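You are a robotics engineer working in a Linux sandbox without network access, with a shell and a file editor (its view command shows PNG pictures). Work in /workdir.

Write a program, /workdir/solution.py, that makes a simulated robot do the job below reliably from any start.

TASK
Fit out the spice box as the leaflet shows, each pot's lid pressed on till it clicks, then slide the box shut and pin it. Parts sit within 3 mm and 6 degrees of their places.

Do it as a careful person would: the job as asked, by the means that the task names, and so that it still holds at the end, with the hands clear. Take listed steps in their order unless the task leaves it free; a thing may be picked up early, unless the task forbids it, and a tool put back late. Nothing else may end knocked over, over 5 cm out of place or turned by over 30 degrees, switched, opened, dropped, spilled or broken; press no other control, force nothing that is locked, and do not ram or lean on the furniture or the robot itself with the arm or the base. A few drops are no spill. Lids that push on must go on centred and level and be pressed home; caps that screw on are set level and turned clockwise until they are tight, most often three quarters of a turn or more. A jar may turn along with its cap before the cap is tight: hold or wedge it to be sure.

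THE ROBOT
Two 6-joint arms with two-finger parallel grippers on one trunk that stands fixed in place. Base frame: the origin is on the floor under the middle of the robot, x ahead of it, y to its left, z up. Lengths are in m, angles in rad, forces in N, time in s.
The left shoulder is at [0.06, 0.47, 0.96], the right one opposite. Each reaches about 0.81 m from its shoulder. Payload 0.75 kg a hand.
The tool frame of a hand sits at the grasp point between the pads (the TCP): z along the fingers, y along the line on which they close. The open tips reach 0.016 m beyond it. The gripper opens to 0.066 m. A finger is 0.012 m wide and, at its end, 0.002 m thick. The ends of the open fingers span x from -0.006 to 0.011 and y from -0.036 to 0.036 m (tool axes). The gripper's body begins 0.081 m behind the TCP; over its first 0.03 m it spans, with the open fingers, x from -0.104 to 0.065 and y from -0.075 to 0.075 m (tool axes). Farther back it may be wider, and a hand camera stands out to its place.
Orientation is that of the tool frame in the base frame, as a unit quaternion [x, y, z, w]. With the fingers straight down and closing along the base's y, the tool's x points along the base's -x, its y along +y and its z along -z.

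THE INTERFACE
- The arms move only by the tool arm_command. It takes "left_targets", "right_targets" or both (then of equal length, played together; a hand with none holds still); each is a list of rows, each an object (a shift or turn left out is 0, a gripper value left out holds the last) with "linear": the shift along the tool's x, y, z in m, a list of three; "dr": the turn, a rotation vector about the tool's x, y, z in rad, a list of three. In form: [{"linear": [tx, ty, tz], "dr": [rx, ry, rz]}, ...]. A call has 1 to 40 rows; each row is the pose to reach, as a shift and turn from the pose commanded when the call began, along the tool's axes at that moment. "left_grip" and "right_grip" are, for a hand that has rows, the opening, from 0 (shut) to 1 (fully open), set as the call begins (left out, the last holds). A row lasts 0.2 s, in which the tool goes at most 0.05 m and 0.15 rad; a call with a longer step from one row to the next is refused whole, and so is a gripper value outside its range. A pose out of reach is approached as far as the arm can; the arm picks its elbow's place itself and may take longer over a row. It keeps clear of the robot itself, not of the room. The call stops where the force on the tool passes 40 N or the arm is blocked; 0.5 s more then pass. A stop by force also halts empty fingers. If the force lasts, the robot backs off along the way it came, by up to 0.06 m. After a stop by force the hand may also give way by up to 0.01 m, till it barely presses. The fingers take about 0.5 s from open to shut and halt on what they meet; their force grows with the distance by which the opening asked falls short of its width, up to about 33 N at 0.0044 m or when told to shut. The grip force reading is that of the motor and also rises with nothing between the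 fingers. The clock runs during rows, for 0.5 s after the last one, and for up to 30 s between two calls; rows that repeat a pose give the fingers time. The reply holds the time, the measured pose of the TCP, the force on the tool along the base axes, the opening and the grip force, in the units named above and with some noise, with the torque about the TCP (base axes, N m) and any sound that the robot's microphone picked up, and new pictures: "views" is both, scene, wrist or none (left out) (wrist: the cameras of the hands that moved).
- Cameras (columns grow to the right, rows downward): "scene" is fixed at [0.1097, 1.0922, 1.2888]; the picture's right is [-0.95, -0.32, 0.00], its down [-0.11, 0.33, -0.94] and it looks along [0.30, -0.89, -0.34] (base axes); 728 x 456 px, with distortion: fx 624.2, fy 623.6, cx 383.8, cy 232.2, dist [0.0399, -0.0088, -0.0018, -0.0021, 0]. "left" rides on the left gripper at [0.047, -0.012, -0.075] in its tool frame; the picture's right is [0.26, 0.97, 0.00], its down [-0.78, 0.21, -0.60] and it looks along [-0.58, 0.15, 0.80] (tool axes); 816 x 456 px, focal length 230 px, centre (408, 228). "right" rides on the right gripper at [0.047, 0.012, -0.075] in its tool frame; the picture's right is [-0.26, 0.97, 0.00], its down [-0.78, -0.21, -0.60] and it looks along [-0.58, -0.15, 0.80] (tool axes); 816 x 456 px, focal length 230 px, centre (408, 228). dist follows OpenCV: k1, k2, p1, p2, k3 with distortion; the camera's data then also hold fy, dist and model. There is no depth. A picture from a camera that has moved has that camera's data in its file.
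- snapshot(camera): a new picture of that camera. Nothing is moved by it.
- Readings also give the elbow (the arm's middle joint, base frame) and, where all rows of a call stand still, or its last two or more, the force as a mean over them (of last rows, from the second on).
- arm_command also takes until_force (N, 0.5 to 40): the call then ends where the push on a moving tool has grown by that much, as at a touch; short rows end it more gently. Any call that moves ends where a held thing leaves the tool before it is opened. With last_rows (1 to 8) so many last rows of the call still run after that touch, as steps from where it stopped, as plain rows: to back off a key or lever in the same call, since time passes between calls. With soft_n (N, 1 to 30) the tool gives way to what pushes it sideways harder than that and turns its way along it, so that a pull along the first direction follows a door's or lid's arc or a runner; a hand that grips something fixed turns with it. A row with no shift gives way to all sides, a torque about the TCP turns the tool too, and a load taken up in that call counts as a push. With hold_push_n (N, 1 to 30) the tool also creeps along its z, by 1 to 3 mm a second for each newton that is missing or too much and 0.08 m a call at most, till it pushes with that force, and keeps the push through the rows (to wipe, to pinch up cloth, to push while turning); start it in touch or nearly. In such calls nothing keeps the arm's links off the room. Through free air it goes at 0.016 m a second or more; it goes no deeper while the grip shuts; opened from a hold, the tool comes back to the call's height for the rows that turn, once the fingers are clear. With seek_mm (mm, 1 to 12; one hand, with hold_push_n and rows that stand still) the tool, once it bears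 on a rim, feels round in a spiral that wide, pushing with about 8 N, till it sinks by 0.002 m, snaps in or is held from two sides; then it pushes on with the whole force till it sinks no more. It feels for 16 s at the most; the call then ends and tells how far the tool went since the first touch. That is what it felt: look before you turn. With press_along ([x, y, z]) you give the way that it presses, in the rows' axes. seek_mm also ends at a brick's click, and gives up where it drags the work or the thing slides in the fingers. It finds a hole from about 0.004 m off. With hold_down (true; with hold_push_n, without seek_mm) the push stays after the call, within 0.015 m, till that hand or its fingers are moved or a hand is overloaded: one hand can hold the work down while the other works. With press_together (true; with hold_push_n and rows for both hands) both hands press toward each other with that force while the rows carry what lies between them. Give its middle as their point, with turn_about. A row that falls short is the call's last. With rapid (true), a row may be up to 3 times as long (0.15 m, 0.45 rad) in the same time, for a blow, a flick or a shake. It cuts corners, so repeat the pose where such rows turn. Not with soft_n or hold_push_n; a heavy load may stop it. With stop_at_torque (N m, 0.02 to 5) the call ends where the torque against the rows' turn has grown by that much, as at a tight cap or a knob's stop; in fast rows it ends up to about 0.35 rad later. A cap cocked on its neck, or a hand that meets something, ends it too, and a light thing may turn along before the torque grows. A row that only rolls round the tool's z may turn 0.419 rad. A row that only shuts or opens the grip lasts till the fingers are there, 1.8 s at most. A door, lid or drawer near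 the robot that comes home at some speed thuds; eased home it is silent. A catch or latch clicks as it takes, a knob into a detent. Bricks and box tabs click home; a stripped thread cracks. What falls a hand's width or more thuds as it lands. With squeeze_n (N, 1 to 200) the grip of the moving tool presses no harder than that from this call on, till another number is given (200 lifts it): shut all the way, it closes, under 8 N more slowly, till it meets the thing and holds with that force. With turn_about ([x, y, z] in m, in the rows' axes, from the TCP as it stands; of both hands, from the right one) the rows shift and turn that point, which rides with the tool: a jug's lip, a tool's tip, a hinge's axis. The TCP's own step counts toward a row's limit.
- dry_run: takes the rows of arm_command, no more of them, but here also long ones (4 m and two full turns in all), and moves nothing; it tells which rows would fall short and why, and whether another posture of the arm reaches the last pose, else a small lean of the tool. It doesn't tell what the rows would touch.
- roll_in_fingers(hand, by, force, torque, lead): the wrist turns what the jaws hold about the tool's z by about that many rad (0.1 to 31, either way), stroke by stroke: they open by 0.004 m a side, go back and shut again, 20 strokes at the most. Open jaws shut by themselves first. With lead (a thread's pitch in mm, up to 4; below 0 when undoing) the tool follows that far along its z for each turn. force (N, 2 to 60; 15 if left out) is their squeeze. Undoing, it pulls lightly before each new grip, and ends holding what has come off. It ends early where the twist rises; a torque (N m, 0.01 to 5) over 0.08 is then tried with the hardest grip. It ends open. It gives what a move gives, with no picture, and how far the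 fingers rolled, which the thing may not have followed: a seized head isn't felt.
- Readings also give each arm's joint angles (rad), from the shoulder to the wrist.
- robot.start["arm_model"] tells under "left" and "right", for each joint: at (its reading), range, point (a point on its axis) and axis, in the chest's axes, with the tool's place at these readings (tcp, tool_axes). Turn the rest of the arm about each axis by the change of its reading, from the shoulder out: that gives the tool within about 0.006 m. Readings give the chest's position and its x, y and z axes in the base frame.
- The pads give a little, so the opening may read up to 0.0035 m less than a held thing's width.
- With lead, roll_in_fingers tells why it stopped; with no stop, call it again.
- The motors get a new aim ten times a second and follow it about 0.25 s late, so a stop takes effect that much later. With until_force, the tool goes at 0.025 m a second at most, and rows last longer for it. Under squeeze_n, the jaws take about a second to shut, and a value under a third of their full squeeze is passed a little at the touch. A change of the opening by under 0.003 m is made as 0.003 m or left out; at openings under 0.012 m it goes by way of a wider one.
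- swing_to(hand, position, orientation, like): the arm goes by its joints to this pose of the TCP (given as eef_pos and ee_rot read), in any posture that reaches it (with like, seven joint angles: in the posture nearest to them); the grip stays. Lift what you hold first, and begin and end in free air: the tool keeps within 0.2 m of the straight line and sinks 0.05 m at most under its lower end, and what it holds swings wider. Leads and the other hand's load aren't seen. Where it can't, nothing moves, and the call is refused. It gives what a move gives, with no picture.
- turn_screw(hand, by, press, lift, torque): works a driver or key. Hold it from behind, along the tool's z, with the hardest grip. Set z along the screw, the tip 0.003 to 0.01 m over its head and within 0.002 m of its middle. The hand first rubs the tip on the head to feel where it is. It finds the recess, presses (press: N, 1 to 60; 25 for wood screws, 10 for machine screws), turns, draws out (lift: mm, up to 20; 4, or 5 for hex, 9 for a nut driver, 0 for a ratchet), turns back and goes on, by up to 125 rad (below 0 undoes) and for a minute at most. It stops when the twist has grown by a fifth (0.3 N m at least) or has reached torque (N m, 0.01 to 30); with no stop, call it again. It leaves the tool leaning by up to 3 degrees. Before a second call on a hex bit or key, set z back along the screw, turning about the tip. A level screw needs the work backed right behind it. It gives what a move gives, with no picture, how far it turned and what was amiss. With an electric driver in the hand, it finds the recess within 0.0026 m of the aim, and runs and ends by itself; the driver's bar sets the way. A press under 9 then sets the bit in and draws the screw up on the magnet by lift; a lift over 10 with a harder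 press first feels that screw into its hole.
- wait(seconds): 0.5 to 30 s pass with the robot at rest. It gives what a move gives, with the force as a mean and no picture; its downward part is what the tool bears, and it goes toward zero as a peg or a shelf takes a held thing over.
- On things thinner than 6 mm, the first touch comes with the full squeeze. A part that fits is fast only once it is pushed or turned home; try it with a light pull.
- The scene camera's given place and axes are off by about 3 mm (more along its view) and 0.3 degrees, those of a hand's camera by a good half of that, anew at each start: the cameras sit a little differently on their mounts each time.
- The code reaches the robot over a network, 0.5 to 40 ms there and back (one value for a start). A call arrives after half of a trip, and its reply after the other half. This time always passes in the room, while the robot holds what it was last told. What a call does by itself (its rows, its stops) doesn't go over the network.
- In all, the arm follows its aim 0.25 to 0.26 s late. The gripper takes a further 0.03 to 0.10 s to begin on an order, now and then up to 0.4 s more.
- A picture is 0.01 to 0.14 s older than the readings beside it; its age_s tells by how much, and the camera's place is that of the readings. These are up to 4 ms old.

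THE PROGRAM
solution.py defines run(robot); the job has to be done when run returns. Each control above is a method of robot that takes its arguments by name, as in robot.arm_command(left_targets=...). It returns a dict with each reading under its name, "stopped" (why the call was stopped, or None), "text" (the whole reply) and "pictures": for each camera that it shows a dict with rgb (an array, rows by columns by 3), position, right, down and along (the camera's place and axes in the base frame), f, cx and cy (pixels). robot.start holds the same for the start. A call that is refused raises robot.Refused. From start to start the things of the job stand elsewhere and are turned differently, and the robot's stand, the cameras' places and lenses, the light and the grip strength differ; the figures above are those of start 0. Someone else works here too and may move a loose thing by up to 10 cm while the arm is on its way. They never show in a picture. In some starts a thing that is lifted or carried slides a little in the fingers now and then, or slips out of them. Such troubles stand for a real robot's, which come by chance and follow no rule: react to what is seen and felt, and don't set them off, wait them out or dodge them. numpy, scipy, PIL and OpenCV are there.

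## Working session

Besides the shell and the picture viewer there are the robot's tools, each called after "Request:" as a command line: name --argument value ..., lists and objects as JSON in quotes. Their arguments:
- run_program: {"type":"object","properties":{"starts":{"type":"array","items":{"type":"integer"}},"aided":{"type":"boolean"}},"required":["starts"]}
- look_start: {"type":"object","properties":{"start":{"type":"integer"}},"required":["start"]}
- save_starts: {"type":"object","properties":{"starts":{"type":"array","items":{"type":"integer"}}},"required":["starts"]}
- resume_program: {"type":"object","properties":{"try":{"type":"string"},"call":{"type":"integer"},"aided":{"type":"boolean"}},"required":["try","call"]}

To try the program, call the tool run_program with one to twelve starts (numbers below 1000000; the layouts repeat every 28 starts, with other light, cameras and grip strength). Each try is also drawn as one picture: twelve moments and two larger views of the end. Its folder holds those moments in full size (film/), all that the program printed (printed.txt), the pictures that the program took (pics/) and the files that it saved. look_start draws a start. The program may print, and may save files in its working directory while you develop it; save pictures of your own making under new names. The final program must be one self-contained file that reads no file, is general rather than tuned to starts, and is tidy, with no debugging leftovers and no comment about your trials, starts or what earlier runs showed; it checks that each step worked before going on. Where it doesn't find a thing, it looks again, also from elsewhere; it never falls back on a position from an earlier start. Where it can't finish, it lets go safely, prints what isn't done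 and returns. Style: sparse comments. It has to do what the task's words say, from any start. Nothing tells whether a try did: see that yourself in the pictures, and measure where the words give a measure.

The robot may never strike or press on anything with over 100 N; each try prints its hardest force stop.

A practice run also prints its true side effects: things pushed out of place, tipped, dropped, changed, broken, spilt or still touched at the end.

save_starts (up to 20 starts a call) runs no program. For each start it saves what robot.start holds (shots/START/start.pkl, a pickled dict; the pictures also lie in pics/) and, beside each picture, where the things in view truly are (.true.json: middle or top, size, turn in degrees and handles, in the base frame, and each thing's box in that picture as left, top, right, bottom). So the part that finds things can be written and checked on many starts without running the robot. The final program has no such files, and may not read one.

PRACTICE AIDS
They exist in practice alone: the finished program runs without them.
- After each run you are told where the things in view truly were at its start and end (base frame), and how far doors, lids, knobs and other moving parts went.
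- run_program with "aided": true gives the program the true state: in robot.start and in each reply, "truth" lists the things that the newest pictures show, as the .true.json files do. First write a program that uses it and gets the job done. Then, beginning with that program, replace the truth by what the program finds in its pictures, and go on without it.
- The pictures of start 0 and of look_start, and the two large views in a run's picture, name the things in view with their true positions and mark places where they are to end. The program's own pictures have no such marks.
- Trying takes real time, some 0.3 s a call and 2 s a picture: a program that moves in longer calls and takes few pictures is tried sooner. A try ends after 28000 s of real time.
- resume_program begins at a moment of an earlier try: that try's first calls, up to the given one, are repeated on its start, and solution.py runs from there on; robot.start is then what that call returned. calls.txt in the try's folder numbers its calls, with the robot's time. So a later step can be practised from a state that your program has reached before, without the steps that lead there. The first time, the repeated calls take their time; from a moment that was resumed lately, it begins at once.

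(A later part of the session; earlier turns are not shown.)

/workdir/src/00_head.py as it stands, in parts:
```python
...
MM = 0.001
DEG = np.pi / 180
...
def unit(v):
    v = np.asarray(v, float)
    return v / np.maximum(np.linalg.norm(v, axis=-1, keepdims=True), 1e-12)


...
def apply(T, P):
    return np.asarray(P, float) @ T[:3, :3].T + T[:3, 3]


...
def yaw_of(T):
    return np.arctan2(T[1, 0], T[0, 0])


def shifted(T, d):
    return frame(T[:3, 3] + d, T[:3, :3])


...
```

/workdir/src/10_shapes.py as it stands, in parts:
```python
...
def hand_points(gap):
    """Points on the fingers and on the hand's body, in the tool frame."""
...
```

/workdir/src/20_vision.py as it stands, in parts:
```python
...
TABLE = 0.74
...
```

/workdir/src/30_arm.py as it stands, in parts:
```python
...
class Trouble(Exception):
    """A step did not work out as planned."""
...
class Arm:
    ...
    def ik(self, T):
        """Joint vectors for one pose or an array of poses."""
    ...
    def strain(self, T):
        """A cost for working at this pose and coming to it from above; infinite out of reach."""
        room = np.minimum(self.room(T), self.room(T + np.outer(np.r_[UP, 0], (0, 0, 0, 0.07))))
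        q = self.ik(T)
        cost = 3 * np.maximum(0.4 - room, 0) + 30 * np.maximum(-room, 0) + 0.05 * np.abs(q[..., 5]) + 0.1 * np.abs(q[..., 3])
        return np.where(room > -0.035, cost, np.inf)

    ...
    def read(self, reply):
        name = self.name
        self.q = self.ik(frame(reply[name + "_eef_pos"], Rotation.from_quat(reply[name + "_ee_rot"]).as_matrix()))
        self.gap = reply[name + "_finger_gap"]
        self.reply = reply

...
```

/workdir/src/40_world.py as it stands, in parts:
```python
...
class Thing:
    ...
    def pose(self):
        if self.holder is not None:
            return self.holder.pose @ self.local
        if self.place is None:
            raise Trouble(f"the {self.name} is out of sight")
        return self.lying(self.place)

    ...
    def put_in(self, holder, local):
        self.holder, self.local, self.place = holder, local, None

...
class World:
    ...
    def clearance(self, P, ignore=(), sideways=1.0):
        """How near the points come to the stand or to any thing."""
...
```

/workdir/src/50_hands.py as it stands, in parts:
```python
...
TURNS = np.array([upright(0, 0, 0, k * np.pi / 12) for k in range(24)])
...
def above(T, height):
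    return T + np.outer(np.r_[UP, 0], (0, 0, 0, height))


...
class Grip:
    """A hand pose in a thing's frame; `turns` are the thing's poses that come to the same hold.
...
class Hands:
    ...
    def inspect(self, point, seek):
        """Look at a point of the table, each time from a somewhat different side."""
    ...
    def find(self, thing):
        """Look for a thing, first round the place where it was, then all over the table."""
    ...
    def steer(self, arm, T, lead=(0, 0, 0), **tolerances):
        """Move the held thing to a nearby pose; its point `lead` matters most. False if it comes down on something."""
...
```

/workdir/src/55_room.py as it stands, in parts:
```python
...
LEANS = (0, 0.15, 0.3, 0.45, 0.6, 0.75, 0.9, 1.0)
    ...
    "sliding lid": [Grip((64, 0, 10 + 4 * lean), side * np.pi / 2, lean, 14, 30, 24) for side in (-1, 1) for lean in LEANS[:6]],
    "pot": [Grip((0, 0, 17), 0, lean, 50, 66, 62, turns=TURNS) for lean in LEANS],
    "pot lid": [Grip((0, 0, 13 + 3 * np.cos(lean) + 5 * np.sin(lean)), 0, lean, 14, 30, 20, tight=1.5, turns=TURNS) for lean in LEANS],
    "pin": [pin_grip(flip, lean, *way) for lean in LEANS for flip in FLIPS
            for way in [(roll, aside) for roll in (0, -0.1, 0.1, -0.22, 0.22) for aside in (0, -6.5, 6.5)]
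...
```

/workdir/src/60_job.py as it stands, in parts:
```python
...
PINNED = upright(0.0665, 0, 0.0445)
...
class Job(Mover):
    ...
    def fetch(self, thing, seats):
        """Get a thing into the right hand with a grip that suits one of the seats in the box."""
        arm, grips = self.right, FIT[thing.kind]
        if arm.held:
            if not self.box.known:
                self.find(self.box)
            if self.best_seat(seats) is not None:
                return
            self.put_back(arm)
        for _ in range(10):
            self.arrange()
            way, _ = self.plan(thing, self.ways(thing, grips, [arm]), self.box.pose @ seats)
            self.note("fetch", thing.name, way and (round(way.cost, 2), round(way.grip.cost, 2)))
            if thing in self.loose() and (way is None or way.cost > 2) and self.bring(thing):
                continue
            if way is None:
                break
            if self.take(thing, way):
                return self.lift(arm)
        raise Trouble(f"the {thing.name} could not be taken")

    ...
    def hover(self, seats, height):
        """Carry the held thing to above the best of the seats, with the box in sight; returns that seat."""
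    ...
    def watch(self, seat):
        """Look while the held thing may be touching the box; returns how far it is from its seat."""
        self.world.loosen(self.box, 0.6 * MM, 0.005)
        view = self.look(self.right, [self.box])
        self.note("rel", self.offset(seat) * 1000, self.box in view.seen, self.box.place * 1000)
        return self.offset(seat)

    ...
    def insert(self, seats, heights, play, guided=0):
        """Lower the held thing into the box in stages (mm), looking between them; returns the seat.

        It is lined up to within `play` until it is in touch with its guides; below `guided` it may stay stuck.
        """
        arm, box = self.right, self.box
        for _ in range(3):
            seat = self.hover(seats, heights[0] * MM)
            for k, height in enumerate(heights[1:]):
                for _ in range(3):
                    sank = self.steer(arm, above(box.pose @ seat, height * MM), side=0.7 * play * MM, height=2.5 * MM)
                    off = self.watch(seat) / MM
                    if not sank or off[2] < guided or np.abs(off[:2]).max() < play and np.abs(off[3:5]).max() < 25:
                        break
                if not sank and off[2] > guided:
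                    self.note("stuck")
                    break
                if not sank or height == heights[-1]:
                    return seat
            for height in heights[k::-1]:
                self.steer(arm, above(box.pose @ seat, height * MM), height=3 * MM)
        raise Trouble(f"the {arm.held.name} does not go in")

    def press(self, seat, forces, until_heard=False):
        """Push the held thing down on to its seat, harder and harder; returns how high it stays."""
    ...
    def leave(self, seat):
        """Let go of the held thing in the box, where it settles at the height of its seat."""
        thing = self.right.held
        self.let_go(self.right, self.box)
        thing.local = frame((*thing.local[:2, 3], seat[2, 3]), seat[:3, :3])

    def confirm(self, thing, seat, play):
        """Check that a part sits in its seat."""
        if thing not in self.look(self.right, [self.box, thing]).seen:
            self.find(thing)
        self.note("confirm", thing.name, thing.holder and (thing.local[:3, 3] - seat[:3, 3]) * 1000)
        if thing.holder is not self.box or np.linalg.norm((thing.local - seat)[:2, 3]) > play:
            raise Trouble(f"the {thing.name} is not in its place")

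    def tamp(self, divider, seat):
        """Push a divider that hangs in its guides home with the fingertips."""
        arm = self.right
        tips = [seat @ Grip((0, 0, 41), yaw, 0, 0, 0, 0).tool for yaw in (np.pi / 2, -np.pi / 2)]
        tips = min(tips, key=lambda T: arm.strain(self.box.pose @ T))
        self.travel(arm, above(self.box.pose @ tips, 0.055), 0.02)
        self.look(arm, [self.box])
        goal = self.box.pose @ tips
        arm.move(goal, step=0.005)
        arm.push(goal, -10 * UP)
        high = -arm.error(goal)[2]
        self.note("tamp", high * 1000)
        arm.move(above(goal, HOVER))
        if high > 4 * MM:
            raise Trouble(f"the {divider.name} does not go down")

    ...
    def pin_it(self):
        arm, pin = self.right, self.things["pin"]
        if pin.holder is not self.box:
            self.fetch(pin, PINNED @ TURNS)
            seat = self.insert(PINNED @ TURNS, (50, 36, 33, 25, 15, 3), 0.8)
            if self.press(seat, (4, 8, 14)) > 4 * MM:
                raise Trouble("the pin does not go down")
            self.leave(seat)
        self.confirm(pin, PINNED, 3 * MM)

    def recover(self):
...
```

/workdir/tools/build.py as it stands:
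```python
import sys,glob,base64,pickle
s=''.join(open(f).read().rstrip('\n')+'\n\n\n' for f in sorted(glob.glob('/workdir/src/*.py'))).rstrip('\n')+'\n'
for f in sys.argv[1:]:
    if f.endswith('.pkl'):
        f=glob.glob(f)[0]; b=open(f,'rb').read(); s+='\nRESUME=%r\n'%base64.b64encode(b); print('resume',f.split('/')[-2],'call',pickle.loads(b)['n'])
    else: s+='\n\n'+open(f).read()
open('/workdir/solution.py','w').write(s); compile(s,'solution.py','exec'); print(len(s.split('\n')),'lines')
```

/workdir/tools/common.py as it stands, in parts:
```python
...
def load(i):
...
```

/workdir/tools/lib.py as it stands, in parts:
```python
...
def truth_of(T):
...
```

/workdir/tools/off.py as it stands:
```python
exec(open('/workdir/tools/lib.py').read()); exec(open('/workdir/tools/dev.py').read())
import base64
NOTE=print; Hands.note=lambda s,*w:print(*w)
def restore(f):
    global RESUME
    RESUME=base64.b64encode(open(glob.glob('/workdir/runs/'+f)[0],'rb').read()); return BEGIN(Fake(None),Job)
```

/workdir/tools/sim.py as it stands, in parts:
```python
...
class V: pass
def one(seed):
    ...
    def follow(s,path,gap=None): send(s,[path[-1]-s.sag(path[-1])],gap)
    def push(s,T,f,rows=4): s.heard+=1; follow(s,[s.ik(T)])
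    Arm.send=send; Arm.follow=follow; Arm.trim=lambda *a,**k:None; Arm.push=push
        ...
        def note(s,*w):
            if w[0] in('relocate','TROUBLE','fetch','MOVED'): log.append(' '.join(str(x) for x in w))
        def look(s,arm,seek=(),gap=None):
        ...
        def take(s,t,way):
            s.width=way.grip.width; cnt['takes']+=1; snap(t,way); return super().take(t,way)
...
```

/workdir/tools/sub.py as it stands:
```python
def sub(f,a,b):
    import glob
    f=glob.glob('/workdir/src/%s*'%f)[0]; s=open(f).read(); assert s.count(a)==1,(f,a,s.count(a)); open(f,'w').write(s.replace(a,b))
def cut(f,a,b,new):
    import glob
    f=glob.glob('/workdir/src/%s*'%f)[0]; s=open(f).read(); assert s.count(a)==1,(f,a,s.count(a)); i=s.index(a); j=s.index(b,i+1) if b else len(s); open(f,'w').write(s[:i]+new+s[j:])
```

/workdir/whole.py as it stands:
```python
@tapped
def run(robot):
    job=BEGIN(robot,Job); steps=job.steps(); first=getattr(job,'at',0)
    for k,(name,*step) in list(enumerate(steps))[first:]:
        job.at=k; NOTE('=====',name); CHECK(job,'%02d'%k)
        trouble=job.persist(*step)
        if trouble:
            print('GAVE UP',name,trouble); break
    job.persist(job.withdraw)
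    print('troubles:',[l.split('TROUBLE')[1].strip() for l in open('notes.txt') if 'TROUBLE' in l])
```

```bash
cd /workdir && export OMP_NUM_THREADS=1 OPENBLAS_NUM_THREADS=1 && cat > t.py <<'EOF'
exec(open('/workdir/tools/off.py').read())
J=restore('017_start93/ck_04.pkl')
t=J.things['yellow pot']; print(t.place, J.left.offset*1000, J.left.shoulder)
for k,th in J.things.items():
    if th.place is not None: print(k,th.place*1000)
print(J.world.stand[:3,3], yaw_of(J.world.stand)/DEG)
arm=J.left
for x,z in ((0,17),(-5,25),(0,25),(-8,25)):
  for lean in (0.6,0.75,0.82,0.9,1.0,1.1):
    g=Grip((x,0,z),0,lean,50,66,62,turns=TURNS)
    T=t.pose@g.turns@g.tool
    room=arm.room(T); k=room.argmax()
    Q=apply(T[k],hand_points(g.opening))
    print(x,z,lean,'room %.3f strain %.2f low %.1f clear %.1f'%(room[k],arm.strain(T).min(),(Q[:,2].min()-TABLE)*1000,J.world.clearance(Q,[t])*1000), arm.ik(T[k]))
print(arm.low,arm.high)
# distribution of far things
for i in range(28):
    st,th=load(i); tr=truth_of(th.values())
    out=[]
    for n,c in tr.items():
        d=min(np.hypot(*(np.array(c['centre'][:2])-(0.06,s*0.47))) for s in(1,-1))
        if d>0.66: out.append('%s %.3f'%(n,d))
    print(i,out)
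EOF
python3 t.py
```

```text
[0.7 0.2 0. ] [ -9.8  -4.2   0.1  -2.8 -47.6 -34.3] [0.1 0.5 1. ]
box [ 432.5 -275.2 1572.5]
rack [ 601.7 -358.   -17.8]
sliding lid [  477.   -531.7 -1183.3]
yellow pot [735.  160.3   0. ]
green pot [576.1  19.9   0. ]
blue pot [432.3 -63.1   0. ]
red pot lid [491.7 281.8   0. ]
yellow pot lid [631.3 -97.3   0. ]
green pot lid [568.9 101.8   0. ]
blue pot lid [437.8 193.3   0. ]
pin [  631.1  -257.3 -2489.5]
[ 0.7 -0.1  0.7] -4.5
0 17 0.6 room -0.300 strain inf low 11.7 clear 20.3 [-0.5  1.4  0.2  0.3  1.  -0.6]
0 17 0.75 room -0.173 strain inf low 11.4 clear 30.0 [-0.4  1.3  0.4 -0.1  0.6  0.2]
0 17 0.82 room -0.093 strain inf low 11.3 clear 30.0 [-0.4  1.3  0.6 -0.2  0.5  0.3]
0 17 0.9 room -0.050 strain inf low 11.2 clear 30.0 [-0.4  1.2  0.8 -0.3  0.3  0.4]
0 17 1.0 room -0.086 strain inf low 11.2 clear 14.9 [-0.5  1.2  0.8  1.   0.2 -1.2]
0 17 1.1 room -0.090 strain inf low 2.6 clear 3.6 [-0.5  1.2  0.9  1.9  0.2 -2. ]
-5 25 0.6 room -0.300 strain inf low 19.7 clear 22.8 [-0.5  1.4  0.2  0.3  1.  -0.6]
-5 25 0.75 room -0.097 strain inf low 19.4 clear 30.0 [-0.4  1.3  0.5 -0.1  0.6  0.2]
-5 25 0.82 room -0.040 strain inf low 19.3 clear 30.0 [-0.4  1.2  0.7 -0.2  0.4  0.3]
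-5 25 0.9 room -0.016 strain 1.82 low 19.2 clear 27.2 [-0.5  1.2  0.8  0.6  0.3 -0.7]
-5 25 1.0 room -0.052 strain inf low 19.2 clear 30.0 [-0.3  1.2  0.8 -1.1  0.4  1.4]
-5 25 1.1 room -0.050 strain inf low 10.6 clear 30.0 [-0.3  1.2  0.9 -1.5  0.4  1.8]
0 25 0.6 room -0.300 strain inf low 19.7 clear 21.1 [-0.5  1.4  0.2  0.3  1.  -0.6]
0 25 0.75 room -0.152 strain inf low 19.4 clear 30.0 [-0.4  1.3  0.4 -0.1  0.6  0.2]
0 25 0.82 room -0.074 strain inf low 19.3 clear 30.0 [-0.4  1.2  0.6 -0.2  0.5  0.3]
0 25 0.9 room -0.031 strain 2.29 low 19.2 clear 30.0 [-0.4  1.2  0.8 -0.3  0.3  0.4]
0 25 1.0 room -0.078 strain inf low 19.2 clear 30.0 [-0.3  1.2  0.7 -1.1  0.4  1.3]
0 25 1.1 room -0.071 strain inf low 10.6 clear 30.0 [-0.3  1.2  0.8 -1.5  0.4  1.7]
-8 25 0.6 room -0.300 strain inf low 19.7 clear 23.5 [-0.5  1.4  0.2  0.3  1.  -0.6]
-8 25 0.75 room -0.071 strain inf low 19.4 clear 30.0 [-0.4  1.2  0.6 -0.1  0.6  0.2]
-8 25 0.82 room -0.021 strain 1.94 low 19.3 clear 30.0 [-0.4  1.2  0.7 -0.2  0.4  0.3]
-8 25 0.9 room -0.001 strain 1.32 low 19.2 clear 26.0 [-0.5  1.2  0.8  0.6  0.3 -0.7]
-8 25 1.0 room -0.038 strain inf low 19.2 clear 30.0 [-0.3  1.2  0.8 -1.2  0.4  1.4]
-8 25 1.1 room -0.037 strain inf low 10.6 clear 30.0 [-0.3  1.2  0.9 -1.6  0.4  1.8]
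[-3.  -1.7  0.5 -3.   0.3 -3. ] [3.  1.2 3.  3.  2.1 3. ]
0 ['green pot 0.672', 'pin 0.684']
1 ['yellow pot lid 0.661', 'green pot lid 0.695']
2 ['green pot 0.668', 'green pot lid 0.673']
3 ['red pot 0.682', 'yellow pot lid 0.670']
4 ['green pot 0.663']
5 ['yellow pot lid 0.674']
6 ['red pot 0.668', 'yellow pot lid 0.665', 'green pot lid 0.717']
7 ['green pot 0.694']
8 ['yellow pot 0.660']
9 ['yellow pot 0.734', 'green pot 0.678', 'yellow pot lid 0.686']
10 ['yellow pot 0.661', 'leaflet 0.769']
11 ['green pot lid 0.699']
12 ['blue pot 0.675']
13 ['yellow pot 0.662']
14 ['leaflet 0.729']
15 ['yellow pot 0.677', 'blue pot 0.689', 'yellow pot lid 0.673']
16 ['red pot 0.662']
17 []
18 ['yellow pot 0.703', 'yellow pot lid 0.679']
19 ['red pot 0.670', 'pin 0.716']
20 []
21 []
22 ['green pot lid 0.665', 'leaflet 0.815']
23 ['red pot lid 0.691']
24 ['leaflet 0.794']
25 ['blue pot lid 0.663']
26 ['pin 0.671', 'green pot lid 0.682']
27 ['red pot 0.680', 'green pot 0.699', 'yellow pot lid 0.665', 'green pot lid 0.702']
```

```bash
cd /workdir && export OMP_NUM_THREADS=1 OPENBLAS_NUM_THREADS=1 && cat > /tmp/e.py <<'EOF'
exec(open('/workdir/tools/sub.py').read())
sub('55','''    "pot": [Grip((0, 0, 17), 0, lean, 50, 66, 62, turns=TURNS) for lean in LEANS],
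''','''    "pot": [Grip((0, 0, 17), 0, lean, 50, 66, 62, turns=TURNS) for lean in LEANS]
           + [Grip((-x, 0, 24), 0, lean, 50, 66, 62, x / 6, turns=TURNS) for x in (3, 6, 9) for lean in (0.75, 0.83, 0.91)],
''')
sub('60','''            if way is None:
                break
            if self.take(thing, way):
''','''            if way is None:
                self.find(thing)
                break
            if self.take(thing, way):
''')
cut('60','    def confirm(self','    def tamp(','''    def confirm(self, thing, seat, play):
        """Check that a part sits in its seat, from several sides if need be."""
        wanted = [self.box, thing]
        for k in range(4):
            seen = self.inspect(thing.pose[:2, 3], wanted) if k else self.look(self.right, wanted).seen
            self.note("confirm", thing.name, thing in seen, (thing.local[:3, 3] - seat[:3, 3]) * 1000)
            if thing in seen and np.linalg.norm((thing.local - seat)[:2, 3]) < play:
                return
            thing.put_in(self.box, seat)
        raise Trouble(f"the {thing.name} is not in its place")

''')
sub('60','''        for _ in range(3):
            seat = self.hover(seats, heights[0] * MM)
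            for k, height in enumerate(heights[1:]):
                for _ in range(3):
                    sank = self.steer(arm, above(box.pose @ seat, height * MM), side=0.7 * play * MM, height=2.5 * MM)
                    off = self.watch(seat) / MM
''','''        for aside in (0, 0, 1.5, -1.5):
            seat = self.hover(seats, heights[0] * MM)
            aim = shifted(seat, aside * play * MM * unit((box.pose[:3, :3].T @ arm.pose[:3, 0]) * (1, 1, 0)))
            for k, height in enumerate(heights[1:]):
                for _ in range(3):
                    sank = self.steer(arm, above(box.pose @ aim, height * MM), side=0.7 * play * MM, height=2.5 * MM)
                    off = self.watch(aim) / MM
''')
sub('60','''            for height in heights[k::-1]:
                self.steer(arm, above(box.pose @ seat, height * MM), height=3 * MM)
''','''            for height in heights[k::-1]:
                self.steer(arm, above(box.pose @ aim, height * MM), height=3 * MM)
''')
sub('60','''            seat = self.insert(PINNED @ TURNS, (50, 36, 33, 25, 15, 3), 0.8)
            if self.press(seat, (4, 8, 14)) > 4 * MM:
                raise Trouble("the pin does not go down")
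            self.leave(seat)
        self.confirm(pin, PINNED, 3 * MM)
''','''            seat = self.insert(PINNED @ TURNS, (50, 36, 33, 25, 14, 2), 1.1, 24)
            if self.press(seat, (2, 5)) > 4 * MM and self.press(seat, (10, 15)) > 4 * MM:
                raise Trouble("the pin does not go down")
            self.leave(seat)
            pin.local = PINNED
        self.confirm(pin, PINNED, 4 * MM)
''')
EOF
python3 /tmp/e.py; sed -i 's/def push(s,T,f,rows=4): s.heard+=1; follow(s,\[s.ik(T)\])/def push(s,T,f,rows=4): s.heard+=1; follow(s,[s.ik(T)])/' tools/sim.py; time python3 tools/sim.py 2>&1 | cut -c1-220
```

```text
0 ok 7s {'calls': 280, 'looks': 155, 'takes': 21, 'moved': 0} box moves 1 troubles 0 box [434.0, -294.0, 90]
1 ok 6s {'calls': 264, 'looks': 147, 'takes': 19, 'moved': 0} box moves 1 troubles 0 box [506.0, -168.0, -120]
2 ok 8s {'calls': 282, 'looks': 155, 'takes': 21, 'moved': 0} box moves 1 troubles 0 box [434.0, -316.0, 90]
3 ok 8s {'calls': 282, 'looks': 155, 'takes': 21, 'moved': 0} box moves 1 troubles 0 box [402.0, -190.0, 105]
4 ok 9s {'calls': 276, 'looks': 151, 'takes': 20, 'moved': 0} box moves 0 troubles 0 box [408.0, -114.0, -89]
5 ok 8s {'calls': 274, 'looks': 151, 'takes': 20, 'moved': 0} box moves 1 troubles 0 box [456.0, -222.0, -135]
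6 ok 8s {'calls': 294, 'looks': 159, 'takes': 22, 'moved': 0} box moves 1 troubles 0 box [452.0, -258.0, 105]
7 ok 7s {'calls': 268, 'looks': 151, 'takes': 20, 'moved': 0} box moves 1 troubles 0 box [384.0, -258.0, 90]
8 ok 9s {'calls': 274, 'looks': 151, 'takes': 20, 'moved': 0} box moves 1 troubles 0 box [402.0, -114.0, -105]
9 ok 8s {'calls': 280, 'looks': 155, 'takes': 21, 'moved': 0} box moves 1 troubles 0 box [452.0, -276.0, 105]
10 ok 9s {'calls': 296, 'looks': 159, 'takes': 22, 'moved': 0} box moves 1 troubles 0 box [420.0, -298.0, 90]
11 ok 8s {'calls': 288, 'looks': 155, 'takes': 21, 'moved': 0} box moves 1 troubles 0 box [452.0, -132.0, -105]
12 ok 8s {'calls': 282, 'looks': 155, 'takes': 21, 'moved': 0} box moves 1 troubles 0 box [452.0, -258.0, 105]
13 ok 7s {'calls': 272, 'looks': 151, 'takes': 20, 'moved': 0} box moves 1 troubles 0 box [510.0, -546.0, 180]
14 ok 9s {'calls': 288, 'looks': 155, 'takes': 21, 'moved': 0} box moves 1 troubles 0 box [402.0, -118.0, -105]
15 ok 8s {'calls': 294, 'looks': 159, 'takes': 22, 'moved': 0} box moves 1 troubles 0 box [434.0, -388.0, 90]
16 ok 9s {'calls': 302, 'looks': 163, 'takes': 23, 'moved': 0} box moves 1 troubles 0 box [452.0, -280.0, 105]
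17 ok 8s {'calls': 274, 'looks': 151, 'takes': 20, 'moved': 0} box moves 1 troubles 0 box [456.0, -118.0, 135]
18 ok 9s {'calls': 284, 'looks': 155, 'takes': 21, 'moved': 0} box moves 1 troubles 0 box [420.0, -190.0, -120]
19 ok 7s {'calls': 286, 'looks': 155, 'takes': 21, 'moved': 0} box moves 1 troubles 0 box [402.0, -428.0, 90]
20 ok 9s {'calls': 301, 'looks': 159, 'takes': 22, 'moved': 0} box moves 1 troubles 0 box [384.0, -118.0, -90]
21 ok 7s {'calls': 276, 'looks': 151, 'takes': 20, 'moved': 0} box moves 1 troubles 0 box [402.0, -258.0, 105]
22 ok 7s {'calls': 262, 'looks': 147, 'takes': 19, 'moved': 0} box moves 1 troubles 0 box [402.0, -186.0, 180]
23 ok 8s {'calls': 282, 'looks': 155, 'takes': 21, 'moved': 0} box moves 1 troubles 0 box [420.0, -186.0, 120]
24 ok 8s {'calls': 288, 'looks': 155, 'takes': 21, 'moved': 0} box moves 1 troubles 0 box [384.0, -288.0, 90]
25 ok 6s {'calls': 262, 'looks': 147, 'takes': 19, 'moved': 0} box moves 1 troubles 0 box [492.0, -150.0, -120]
26 ok 7s {'calls': 270, 'looks': 151, 'takes': 20, 'moved': 0} box moves 1 troubles 0 box [470.0, -384.0, 90]
27 ok 8s {'calls': 302, 'looks': 163, 'takes': 23, 'moved': 0} box moves 1 troubles 0 box [434.0, -316.0, 90]
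real	1m51.037s
user	3m36.991s
sys	0m0.611s
```

```bash
cd /workdir && python3 tools/build.py tools/dev.py whole.py && cp -r src /tmp/src_bak_019 && df -h /workdir | tail -1 && du -sh runs
```

```text
1814 lines
/dev/vda        252G  4.2G   77G   6% /
2.2G	runs
```

Request:
run_program --starts '[112,113,114,115,116,117,118,119,120,121,122,123]'

```text
start 112: the program ran to its end; ended at 1098 s after 631 calls; force stops 0; side effects: none; picture: runs/019_start112/film.png
truly, at the start (base frame, m): spice box middle [0.467, -0.235, 0.774], turned 3.0 degrees; slotted divider middle [0.585, -0.35, 0.765], turned -90.0 degrees; slotted divider middle [0.625, -0.35, 0.765], turned -90.0 degrees; red spice pot middle [0.462, -0.081, 0.756], turned 21.0 degrees; yellow spice pot middle [0.508, 0.197, 0.756], turned -118.0 degrees; green spice pot middle [0.701, 0.268, 0.756], turned 33.0 degrees; blue spice pot middle [0.574, -0.082, 0.756], turned -138.0 degrees; sliding lid middle [0.459, -0.459, 0.749], turned -163.0 degrees; locking pin middle [0.647, -0.118, 0.747], turned 153.0 degrees; red pot lid middle [0.393, 0.209, 0.751], turned -176.0 degrees; yellow pot lid middle [0.555, 0.111, 0.751], turned 56.0 degrees; green pot lid middle [0.437, 0.112, 0.751], turned 103.0 degrees; blue pot lid middle [0.456, 0.022, 0.751], turned -163.0 degrees
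truly, at the end (base frame, m): spice box middle [0.447, -0.305, 0.774], turned 105.0 degrees; sliding lid middle [0.446, -0.302, 0.806], turned 105.0 degrees; locking pin middle [0.429, -0.24, 0.807], turned 108.0 degrees; green pot lid middle [0.488, -0.33, 0.783], turned 118.0 degrees; blue pot lid middle [0.471, -0.268, 0.783], turned 106.0 degrees
troubles: []

start 113: the program ran to its end; ended at 886 s after 510 calls; force stops 0; side effects: none; picture: runs/019_start113/film.png
truly, at the start (base frame, m): spice box middle [0.523, -0.093, 0.774], turned -85.0 degrees; slotted divider middle [0.585, -0.35, 0.765], turned -90.0 degrees; slotted divider middle [0.625, -0.35, 0.765], turned -90.0 degrees; red spice pot middle [0.427, 0.037, 0.756], turned -171.0 degrees; yellow spice pot middle [0.581, 0.284, 0.756], turned -166.0 degrees; green spice pot middle [0.486, 0.159, 0.756], turned 117.0 degrees; blue spice pot middle [0.397, -0.052, 0.756], turned -159.0 degrees; sliding lid middle [0.45, -0.335, 0.749], turned 168.0 degrees; locking pin middle [0.535, -0.498, 0.747], turned 152.0 degrees; red pot lid middle [0.451, 0.295, 0.751], turned 88.0 degrees; yellow pot lid middle [0.569, 0.049, 0.751], turned -138.0 degrees; green pot lid middle [0.673, 0.142, 0.751], turned -99.0 degrees; blue pot lid middle [0.592, 0.154, 0.751], turned -175.0 degrees
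truly, at the end (base frame, m): spice box middle [0.505, -0.159, 0.774], turned -119.0 degrees; slotted divider middle [0.507, -0.157, 0.765], turned -119.0 degrees; slotted divider middle [0.507, -0.157, 0.765], turned 151.0 degrees; red spice pot middle [0.551, -0.146, 0.762], turned -154.0 degrees; yellow spice pot middle [0.519, -0.201, 0.762], turned 103.0 degrees; green spice pot middle [0.494, -0.116, 0.762], turned 76.0 degrees; blue spice pot middle [0.461, -0.168, 0.762], turned -96.0 degrees; sliding lid middle [0.45, -0.335, 0.749], turned 168.0 degrees; locking pin middle [0.535, -0.498, 0.747], turned 152.0 degrees; red pot lid middle [0.551, -0.146, 0.783], turned -107.0 degrees; yellow pot lid middle [0.519, -0.201, 0.783], turned 163.0 degrees; green pot lid middle [0.494, -0.116, 0.783], turned -76.0 degrees; blue pot lid middle [0.592, 0.154, 0.751], turned -175.0 degrees; leaflet middle [0.807, -0.18, 0.873], turned -89.0 degrees
GAVE UP press on the green lid no way for the right arm
troubles: ['no way for the right arm', 'no way for the right arm', 'no way for the right arm', 'no way for the right arm', 'no way for the right arm', 'no way for the right arm', 'no way for the right arm', 'no way for the right arm', 'no way for the right arm', 'no way for the right arm', 'no way for the right arm', 'no way for the right arm']

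start 114: the program ran to its end; ended at 1185 s after 709 calls; force stops 0; side effects: none; picture: runs/019_start114/film.png
truly, at the start (base frame, m): spice box middle [0.458, -0.243, 0.774], turned -88.0 degrees; slotted divider middle [0.585, -0.3, 0.765], turned -90.0 degrees; slotted divider middle [0.625, -0.3, 0.765], turned -90.0 degrees; red spice pot middle [0.447, -0.059, 0.756], turned 107.0 degrees; yellow spice pot middle [0.481, 0.109, 0.756], turned -74.0 degrees; green spice pot middle [0.537, 0.002, 0.756], turned 176.0 degrees; blue spice pot middle [0.4, 0.053, 0.756], turned 136.0 degrees; sliding lid middle [0.481, -0.443, 0.749], turned 84.0 degrees; locking pin middle [0.619, -0.178, 0.747], turned 140.0 degrees; red pot lid middle [0.57, 0.222, 0.751], turned 155.0 degrees; yellow pot lid middle [0.429, 0.264, 0.751], turned -41.0 degrees; green pot lid middle [0.699, 0.259, 0.751], turned -56.0 degrees; blue pot lid middle [0.553, 0.309, 0.751], turned 88.0 degrees
truly, at the end (base frame, m): spice box middle [0.425, -0.328, 0.774], turned 93.0 degrees; sliding lid middle [0.424, -0.325, 0.806], turned 93.0 degrees; locking pin middle [0.421, -0.261, 0.807], turned 64.0 degrees; blue pot lid middle [0.455, -0.297, 0.783], turned 61.0 degrees
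troubles: []

start 115: the program ran to its end; ended at 1337 s after 752 calls; force stops 0; side effects: none; picture: runs/019_start115/film.png
truly, at the start (base frame, m): spice box middle [0.415, -0.101, 0.774], turned 56.0 degrees; slotted divider middle [0.535, -0.3, 0.765], turned -90.0 degrees; slotted divider middle [0.575, -0.3, 0.765], turned -90.0 degrees; red spice pot middle [0.577, -0.025, 0.756], turned -128.0 degrees; yellow spice pot middle [0.395, 0.281, 0.756], turned -143.0 degrees; green spice pot middle [0.35, 0.071, 0.756], turned 94.0 degrees; blue spice pot middle [0.587, -0.116, 0.756], turned -3.0 degrees; sliding lid middle [0.394, -0.378, 0.749], turned -11.0 degrees; locking pin middle [0.622, -0.185, 0.747], turned 84.0 degrees; red pot lid middle [0.466, 0.057, 0.751], turned 98.0 degrees; yellow pot lid middle [0.605, 0.08, 0.751], turned 120.0 degrees; green pot lid middle [0.363, 0.367, 0.751], turned -49.0 degrees; blue pot lid middle [0.467, 0.161, 0.751], turned 99.0 degrees
truly, at the end (base frame, m): spice box middle [0.381, -0.224, 0.774], turned 91.0 degrees; sliding lid middle [0.38, -0.203, 0.806], turned 91.0 degrees; locking pin middle [0.377, -0.153, 0.809], turned 91.0 degrees; red pot lid middle [0.349, -0.259, 0.783], turned 20.0 degrees; blue pot lid middle [0.412, -0.194, 0.783], turned -7.0 degrees
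GAVE UP pin it the pin is not in its place
troubles: ['the pin is not in its place', 'the pin is not in its place', 'the pin is not in its place', 'the pin is not in its place', 'the pin is not in its place', 'the pin is not in its place']

start 116: the program ran to its end; ended at 1404 s after 861 calls; force stops 0; side effects: none; picture: runs/019_start116/film.png
truly, at the start (base frame, m): spice box middle [0.408, -0.114, 0.774], turned -89.0 degrees; slotted divider middle [0.535, -0.35, 0.765], turned -90.0 degrees; slotted divider middle [0.575, -0.35, 0.765], turned -90.0 degrees; red spice pot middle [0.397, -0.313, 0.756], turned 172.0 degrees; yellow spice pot middle [0.528, 0.05, 0.756], turned -149.0 degrees; green spice pot middle [0.563, -0.038, 0.756], turned 162.0 degrees; blue spice pot middle [0.367, 0.041, 0.756], turned 110.0 degrees; sliding lid middle [0.429, -0.47, 0.749], turned 97.0 degrees; locking pin middle [0.506, -0.251, 0.747], turned 107.0 degrees; red pot lid middle [0.39, 0.305, 0.751], turned -164.0 degrees; yellow pot lid middle [0.555, 0.222, 0.751], turned 4.0 degrees; green pot lid middle [0.471, 0.184, 0.751], turned -59.0 degrees; blue pot lid middle [0.365, 0.165, 0.751], turned -162.0 degrees; leaflet middle [0.757, -0.059, 0.873], turned -89.0 degrees
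truly, at the end (base frame, m): spice box middle [0.382, -0.145, 0.774], turned -91.0 degrees; sliding lid middle [0.382, -0.153, 0.806], turned -91.0 degrees; locking pin middle [0.379, -0.196, 0.807], turned 84.0 degrees; blue pot lid middle [0.349, -0.174, 0.783], turned 33.0 degrees
troubles: ['the red pot lid is not in its place', 'the sliding lid is not in its place', 'the sliding lid is not in its place', 'the pin could not be brought over the box']

start 117: the program ran to its end; ended at 1215 s after 702 calls; force stops 0; side effects: none; picture: runs/019_start117/film.png
truly, at the start (base frame, m): spice box middle [0.532, -0.164, 0.774], turned 162.0 degrees; slotted divider middle [0.535, -0.35, 0.765], turned -90.0 degrees; slotted divider middle [0.575, -0.35, 0.765], turned -90.0 degrees; red spice pot middle [0.35, 0.205, 0.756], turned -107.0 degrees; yellow spice pot middle [0.429, 0.079, 0.756], turned 12.0 degrees; green spice pot middle [0.565, 0.178, 0.756], turned 101.0 degrees; blue spice pot middle [0.356, -0.001, 0.756], turned 108.0 degrees; sliding lid middle [0.4, -0.44, 0.749], turned 97.0 degrees; locking pin middle [0.502, -0.554, 0.747], turned 83.0 degrees; red pot lid middle [0.439, 0.292, 0.751], turned -153.0 degrees; yellow pot lid middle [0.559, 0.017, 0.751], turned 114.0 degrees; green pot lid middle [0.369, -0.115, 0.751], turned 114.0 degrees; blue pot lid middle [0.48, 0.16, 0.751], turned 8.0 degrees
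truly, at the end (base frame, m): spice box middle [0.468, -0.208, 0.774], turned -135.0 degrees; sliding lid middle [0.452, -0.223, 0.806], turned -135.0 degrees; locking pin middle [0.419, -0.258, 0.809], turned -136.0 degrees; blue pot lid middle [0.425, -0.205, 0.783], turned -4.0 degrees
GAVE UP pin it the pin is not in its place
troubles: ['the pin is not in its place', 'the pin is not in its place', 'the pin is not in its place', 'the pin is not in its place', 'the pin is not in its place', 'the pin is not in its place']

start 118: the program ran to its end; ended at 1649 s after 867 calls; force stops 0; side effects: none; picture: runs/019_start118/film.png
truly, at the start (base frame, m): spice box middle [0.482, -0.167, 0.774], turned 52.0 degrees; slotted divider middle [0.585, -0.35, 0.765], turned -90.0 degrees; slotted divider middle [0.625, -0.35, 0.765], turned -90.0 degrees; red spice pot middle [0.54, -0.005, 0.756], turned -87.0 degrees; yellow spice pot middle [0.447, 0.114, 0.756], turned -81.0 degrees; green spice pot middle [0.418, 0.328, 0.756], turned -109.0 degrees; blue spice pot middle [0.458, 0.23, 0.756], turned 151.0 degrees; sliding lid middle [0.451, -0.38, 0.749], turned 94.0 degrees; locking pin middle [0.634, -0.52, 0.747], turned -117.0 degrees; red pot lid middle [0.506, 0.324, 0.751], turned -15.0 degrees; yellow pot lid middle [0.612, 0.1, 0.751], turned 173.0 degrees; green pot lid middle [0.634, -0.041, 0.751], turned 132.0 degrees; blue pot lid middle [0.647, 0.224, 0.751], turned -29.0 degrees
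truly, at the end (base frame, m): spice box middle [0.476, -0.364, 0.774], turned 103.0 degrees; slotted divider middle [0.505, -0.36, 0.748], turned -78.0 degrees; slotted divider middle [0.477, -0.367, 0.769], turned -167.0 degrees; green spice pot middle [0.515, -0.391, 0.766], turned -74.0 degrees; blue spice pot middle [0.502, -0.333, 0.766], turned 14.0 degrees; sliding lid middle [0.453, -0.271, 0.806], turned 105.0 degrees; locking pin middle [0.634, -0.52, 0.747], turned -117.0 degrees; red pot lid middle [0.452, -0.405, 0.783], turned -166.0 degrees; yellow pot lid middle [0.438, -0.342, 0.783], turned 101.0 degrees; green pot lid middle [0.515, -0.391, 0.787], turned 39.0 degrees; blue pot lid middle [0.502, -0.333, 0.787], turned -61.0 degrees
GAVE UP slide the box shut the sliding lid is nowhere to be seen
troubles: ['the fingers did not close on the box as they should', 'the sliding lid is not in its place', 'the sliding lid is nowhere to be seen', 'the sliding lid is nowhere to be seen', 'the sliding lid is nowhere to be seen', 'the sliding lid is nowhere to be seen', 'the sliding lid is nowhere to be seen']

start 119: the program ran to its end; ended at 382 s after 187 calls; force stops 0; side effects: none; picture: runs/019_start119/film.png
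truly, at the start (base frame, m): spice box middle [0.399, -0.178, 0.774], turned 178.0 degrees; slotted divider middle [0.535, -0.35, 0.765], turned -90.0 degrees; slotted divider middle [0.575, -0.35, 0.765], turned -90.0 degrees; red spice pot middle [0.493, -0.027, 0.756], turned -109.0 degrees; yellow spice pot middle [0.397, 0.246, 0.756], turned 19.0 degrees; green spice pot middle [0.585, 0.016, 0.756], turned -133.0 degrees; blue spice pot middle [0.339, -0.027, 0.756], turned 149.0 degrees; sliding lid middle [0.431, -0.481, 0.749], turned 87.0 degrees; locking pin middle [0.522, -0.163, 0.747], turned -4.0 degrees; red pot lid middle [0.593, 0.157, 0.751], turned -105.0 degrees; yellow pot lid middle [0.58, -0.088, 0.751], turned -108.0 degrees; green pot lid middle [0.387, 0.062, 0.751], turned -64.0 degrees; blue pot lid middle [0.529, 0.252, 0.751], turned -64.0 degrees
truly, at the end (base frame, m): spice box middle [0.386, -0.269, 0.774], turned 90.0 degrees; slotted divider middle [0.41, -0.271, 0.765], turned -102.0 degrees; slotted divider middle [0.575, -0.35, 0.765], turned -90.0 degrees; red spice pot middle [0.493, -0.027, 0.756], turned -109.0 degrees; yellow spice pot middle [0.397, 0.246, 0.756], turned 19.0 degrees; green spice pot middle [0.585, 0.016, 0.756], turned -133.0 degrees; blue spice pot middle [0.339, -0.027, 0.756], turned 149.0 degrees; sliding lid middle [0.431, -0.481, 0.749], turned 87.0 degrees; locking pin middle [0.522, -0.163, 0.747], turned -4.0 degrees; red pot lid middle [0.593, 0.157, 0.751], turned -105.0 degrees; yellow pot lid middle [0.58, -0.088, 0.751], turned -108.0 degrees; green pot lid middle [0.387, 0.062, 0.751], turned -64.0 degrees; blue pot lid middle [0.529, 0.252, 0.751], turned -64.0 degrees
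GAVE UP fit the lower divider the lower divider is not in its place
troubles: ['the lower divider is not in its place', 'the lower divider is not in its place', 'the lower divider is not in its place', 'the lower divider is not in its place', 'the lower divider is not in its place', 'the lower divider is not in its place']

start 120: the program ran to its end; ended at 1241 s after 734 calls; force stops 0; side effects: none; picture: runs/019_start120/film.png
truly, at the start (base frame, m): spice box middle [0.443, -0.126, 0.774], turned 152.0 degrees; slotted divider middle [0.535, -0.35, 0.765], turned -90.0 degrees; slotted divider middle [0.575, -0.35, 0.765], turned -90.0 degrees; red spice pot middle [0.387, 0.287, 0.756], turned 175.0 degrees; yellow spice pot middle [0.611, 0.105, 0.756], turned 112.0 degrees; green spice pot middle [0.482, 0.16, 0.756], turned 17.0 degrees; blue spice pot middle [0.37, 0.042, 0.756], turned -81.0 degrees; sliding lid middle [0.423, -0.33, 0.749], turned 81.0 degrees; locking pin middle [0.508, -0.528, 0.747], turned 83.0 degrees; red pot lid middle [0.596, 0.269, 0.751], turned -63.0 degrees; yellow pot lid middle [0.475, 0.037, 0.751], turned 1.0 degrees; green pot lid middle [0.604, -0.209, 0.751], turned -136.0 degrees; blue pot lid middle [0.509, 0.291, 0.751], turned 36.0 degrees
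truly, at the end (base frame, m): spice box middle [0.4, -0.097, 0.774], turned -107.0 degrees; slotted divider middle [0.401, -0.095, 0.765], turned 163.0 degrees; sliding lid middle [0.399, -0.1, 0.806], turned -107.0 degrees; locking pin middle [0.381, -0.161, 0.807], turned 120.0 degrees; red pot lid middle [0.44, -0.073, 0.783], turned -155.0 degrees; blue pot lid middle [0.36, -0.116, 0.783], turned -73.0 degrees
troubles: []

start 121: the program ran to its end; ended at 376 s after 192 calls; force stops 0; side effects: none; picture: runs/019_start121/film.png
truly, at the start (base frame, m): spice box middle [0.457, -0.226, 0.774], turned 103.0 degrees; slotted divider middle [0.585, -0.35, 0.765], turned -90.0 degrees; slotted divider middle [0.625, -0.35, 0.765], turned -90.0 degrees; red spice pot middle [0.46, 0.032, 0.756], turned 39.0 degrees; yellow spice pot middle [0.73, 0.17, 0.756], turned 107.0 degrees; green spice pot middle [0.573, 0.027, 0.756], turned -109.0 degrees; blue spice pot middle [0.431, -0.058, 0.756], turned -113.0 degrees; sliding lid middle [0.463, -0.468, 0.749], turned -68.0 degrees; locking pin middle [0.633, -0.248, 0.747], turned -52.0 degrees; red pot lid middle [0.485, 0.287, 0.751], turned -152.0 degrees; yellow pot lid middle [0.631, -0.089, 0.751], turned 38.0 degrees; green pot lid middle [0.564, 0.108, 0.751], turned -13.0 degrees; blue pot lid middle [0.433, 0.198, 0.751], turned -96.0 degrees
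truly, at the end (base frame, m): spice box middle [0.437, -0.269, 0.774], turned 91.0 degrees; slotted divider middle [0.409, -0.27, 0.765], turned -62.0 degrees; slotted divider middle [0.625, -0.35, 0.765], turned -90.0 degrees; red spice pot middle [0.46, 0.032, 0.756], turned 39.0 degrees; yellow spice pot middle [0.73, 0.17, 0.756], turned 107.0 degrees; green spice pot middle [0.573, 0.027, 0.756], turned -109.0 degrees; blue spice pot middle [0.431, -0.058, 0.756], turned -113.0 degrees; sliding lid middle [0.463, -0.468, 0.749], turned -68.0 degrees; locking pin middle [0.633, -0.248, 0.747], turned -52.0 degrees; red pot lid middle [0.485, 0.287, 0.751], turned -152.0 degrees; yellow pot lid middle [0.631, -0.089, 0.751], turned 38.0 degrees; green pot lid middle [0.564, 0.108, 0.751], turned -13.0 degrees; blue pot lid middle [0.433, 0.198, 0.751], turned -96.0 degrees
GAVE UP fit the lower divider the lower divider is not in its place
troubles: ['the lower divider is not in its place', 'the lower divider is not in its place', 'the lower divider is not in its place', 'the lower divider is not in its place', 'the lower divider is not in its place', 'the lower divider is not in its place']

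start 122: the program ran to its end; ended at 1295 s after 734 calls; force stops 0; side effects: none; picture: runs/019_start122/film.png
truly, at the start (base frame, m): spice box middle [0.434, -0.096, 0.774], turned -112.0 degrees; slotted divider middle [0.535, -0.3, 0.765], turned -90.0 degrees; slotted divider middle [0.575, -0.3, 0.765], turned -90.0 degrees; red spice pot middle [0.58, -0.09, 0.756], turned -97.0 degrees; yellow spice pot middle [0.61, 0.104, 0.756], turned 177.0 degrees; green spice pot middle [0.611, 0.334, 0.756], turned 35.0 degrees; blue spice pot middle [0.393, 0.065, 0.756], turned 29.0 degrees; sliding lid middle [0.421, -0.318, 0.749], turned 104.0 degrees; locking pin middle [0.512, -0.498, 0.747], turned 36.0 degrees; red pot lid middle [0.352, 0.213, 0.751], turned -18.0 degrees; yellow pot lid middle [0.479, 0.103, 0.751], turned 47.0 degrees; green pot lid middle [0.362, 0.373, 0.751], turned 91.0 degrees; blue pot lid middle [0.576, 0.241, 0.751], turned 45.0 degrees
truly, at the end (base frame, m): spice box middle [0.381, -0.106, 0.774], turned -91.0 degrees; slotted divider middle [0.381, -0.104, 0.765], turned -91.0 degrees; slotted divider middle [0.381, -0.104, 0.765], turned 179.0 degrees; blue spice pot middle [0.349, -0.135, 0.762], turned -147.0 degrees; sliding lid middle [0.381, -0.109, 0.806], turned -91.0 degrees; locking pin middle [0.38, -0.173, 0.807], turned 60.0 degrees; green pot lid middle [0.349, -0.071, 0.783], turned 106.0 degrees; blue pot lid middle [0.349, -0.135, 0.783], turned -15.0 degrees
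troubles: ['the pin could not be brought over the box']

start 123: the program ran to its end; ended at 1227 s after 733 calls; force stops 0; side effects: none; picture: runs/019_start123/film.png
truly, at the start (base frame, m): spice box middle [0.556, -0.144, 0.774], turned 32.0 degrees; slotted divider middle [0.585, -0.35, 0.765], turned -90.0 degrees; slotted divider middle [0.625, -0.35, 0.765], turned -90.0 degrees; red spice pot middle [0.489, 0.026, 0.756], turned -144.0 degrees; yellow spice pot middle [0.454, 0.216, 0.756], turned 6.0 degrees; green spice pot middle [0.541, 0.279, 0.756], turned -69.0 degrees; blue spice pot middle [0.444, 0.123, 0.756], turned 44.0 degrees; sliding lid middle [0.462, -0.423, 0.749], turned 136.0 degrees; locking pin middle [0.444, -0.278, 0.747], turned 81.0 degrees; red pot lid middle [0.419, 0.299, 0.751], turned -88.0 degrees; yellow pot lid middle [0.58, 0.106, 0.751], turned 34.0 degrees; green pot lid middle [0.6, 0.026, 0.751], turned -83.0 degrees; blue pot lid middle [0.379, 0.224, 0.751], turned 15.0 degrees
truly, at the end (base frame, m): spice box middle [0.451, -0.12, 0.774], turned -106.0 degrees; slotted divider middle [0.451, -0.117, 0.765], turned 164.0 degrees; sliding lid middle [0.45, -0.122, 0.806], turned -106.0 degrees; locking pin middle [0.432, -0.184, 0.807], turned 74.0 degrees; yellow pot lid middle [0.474, -0.157, 0.783], turned -72.0 degrees; blue pot lid middle [0.412, -0.14, 0.783], turned 14.0 degrees
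troubles: ['the green pot lid is not in its place']
```

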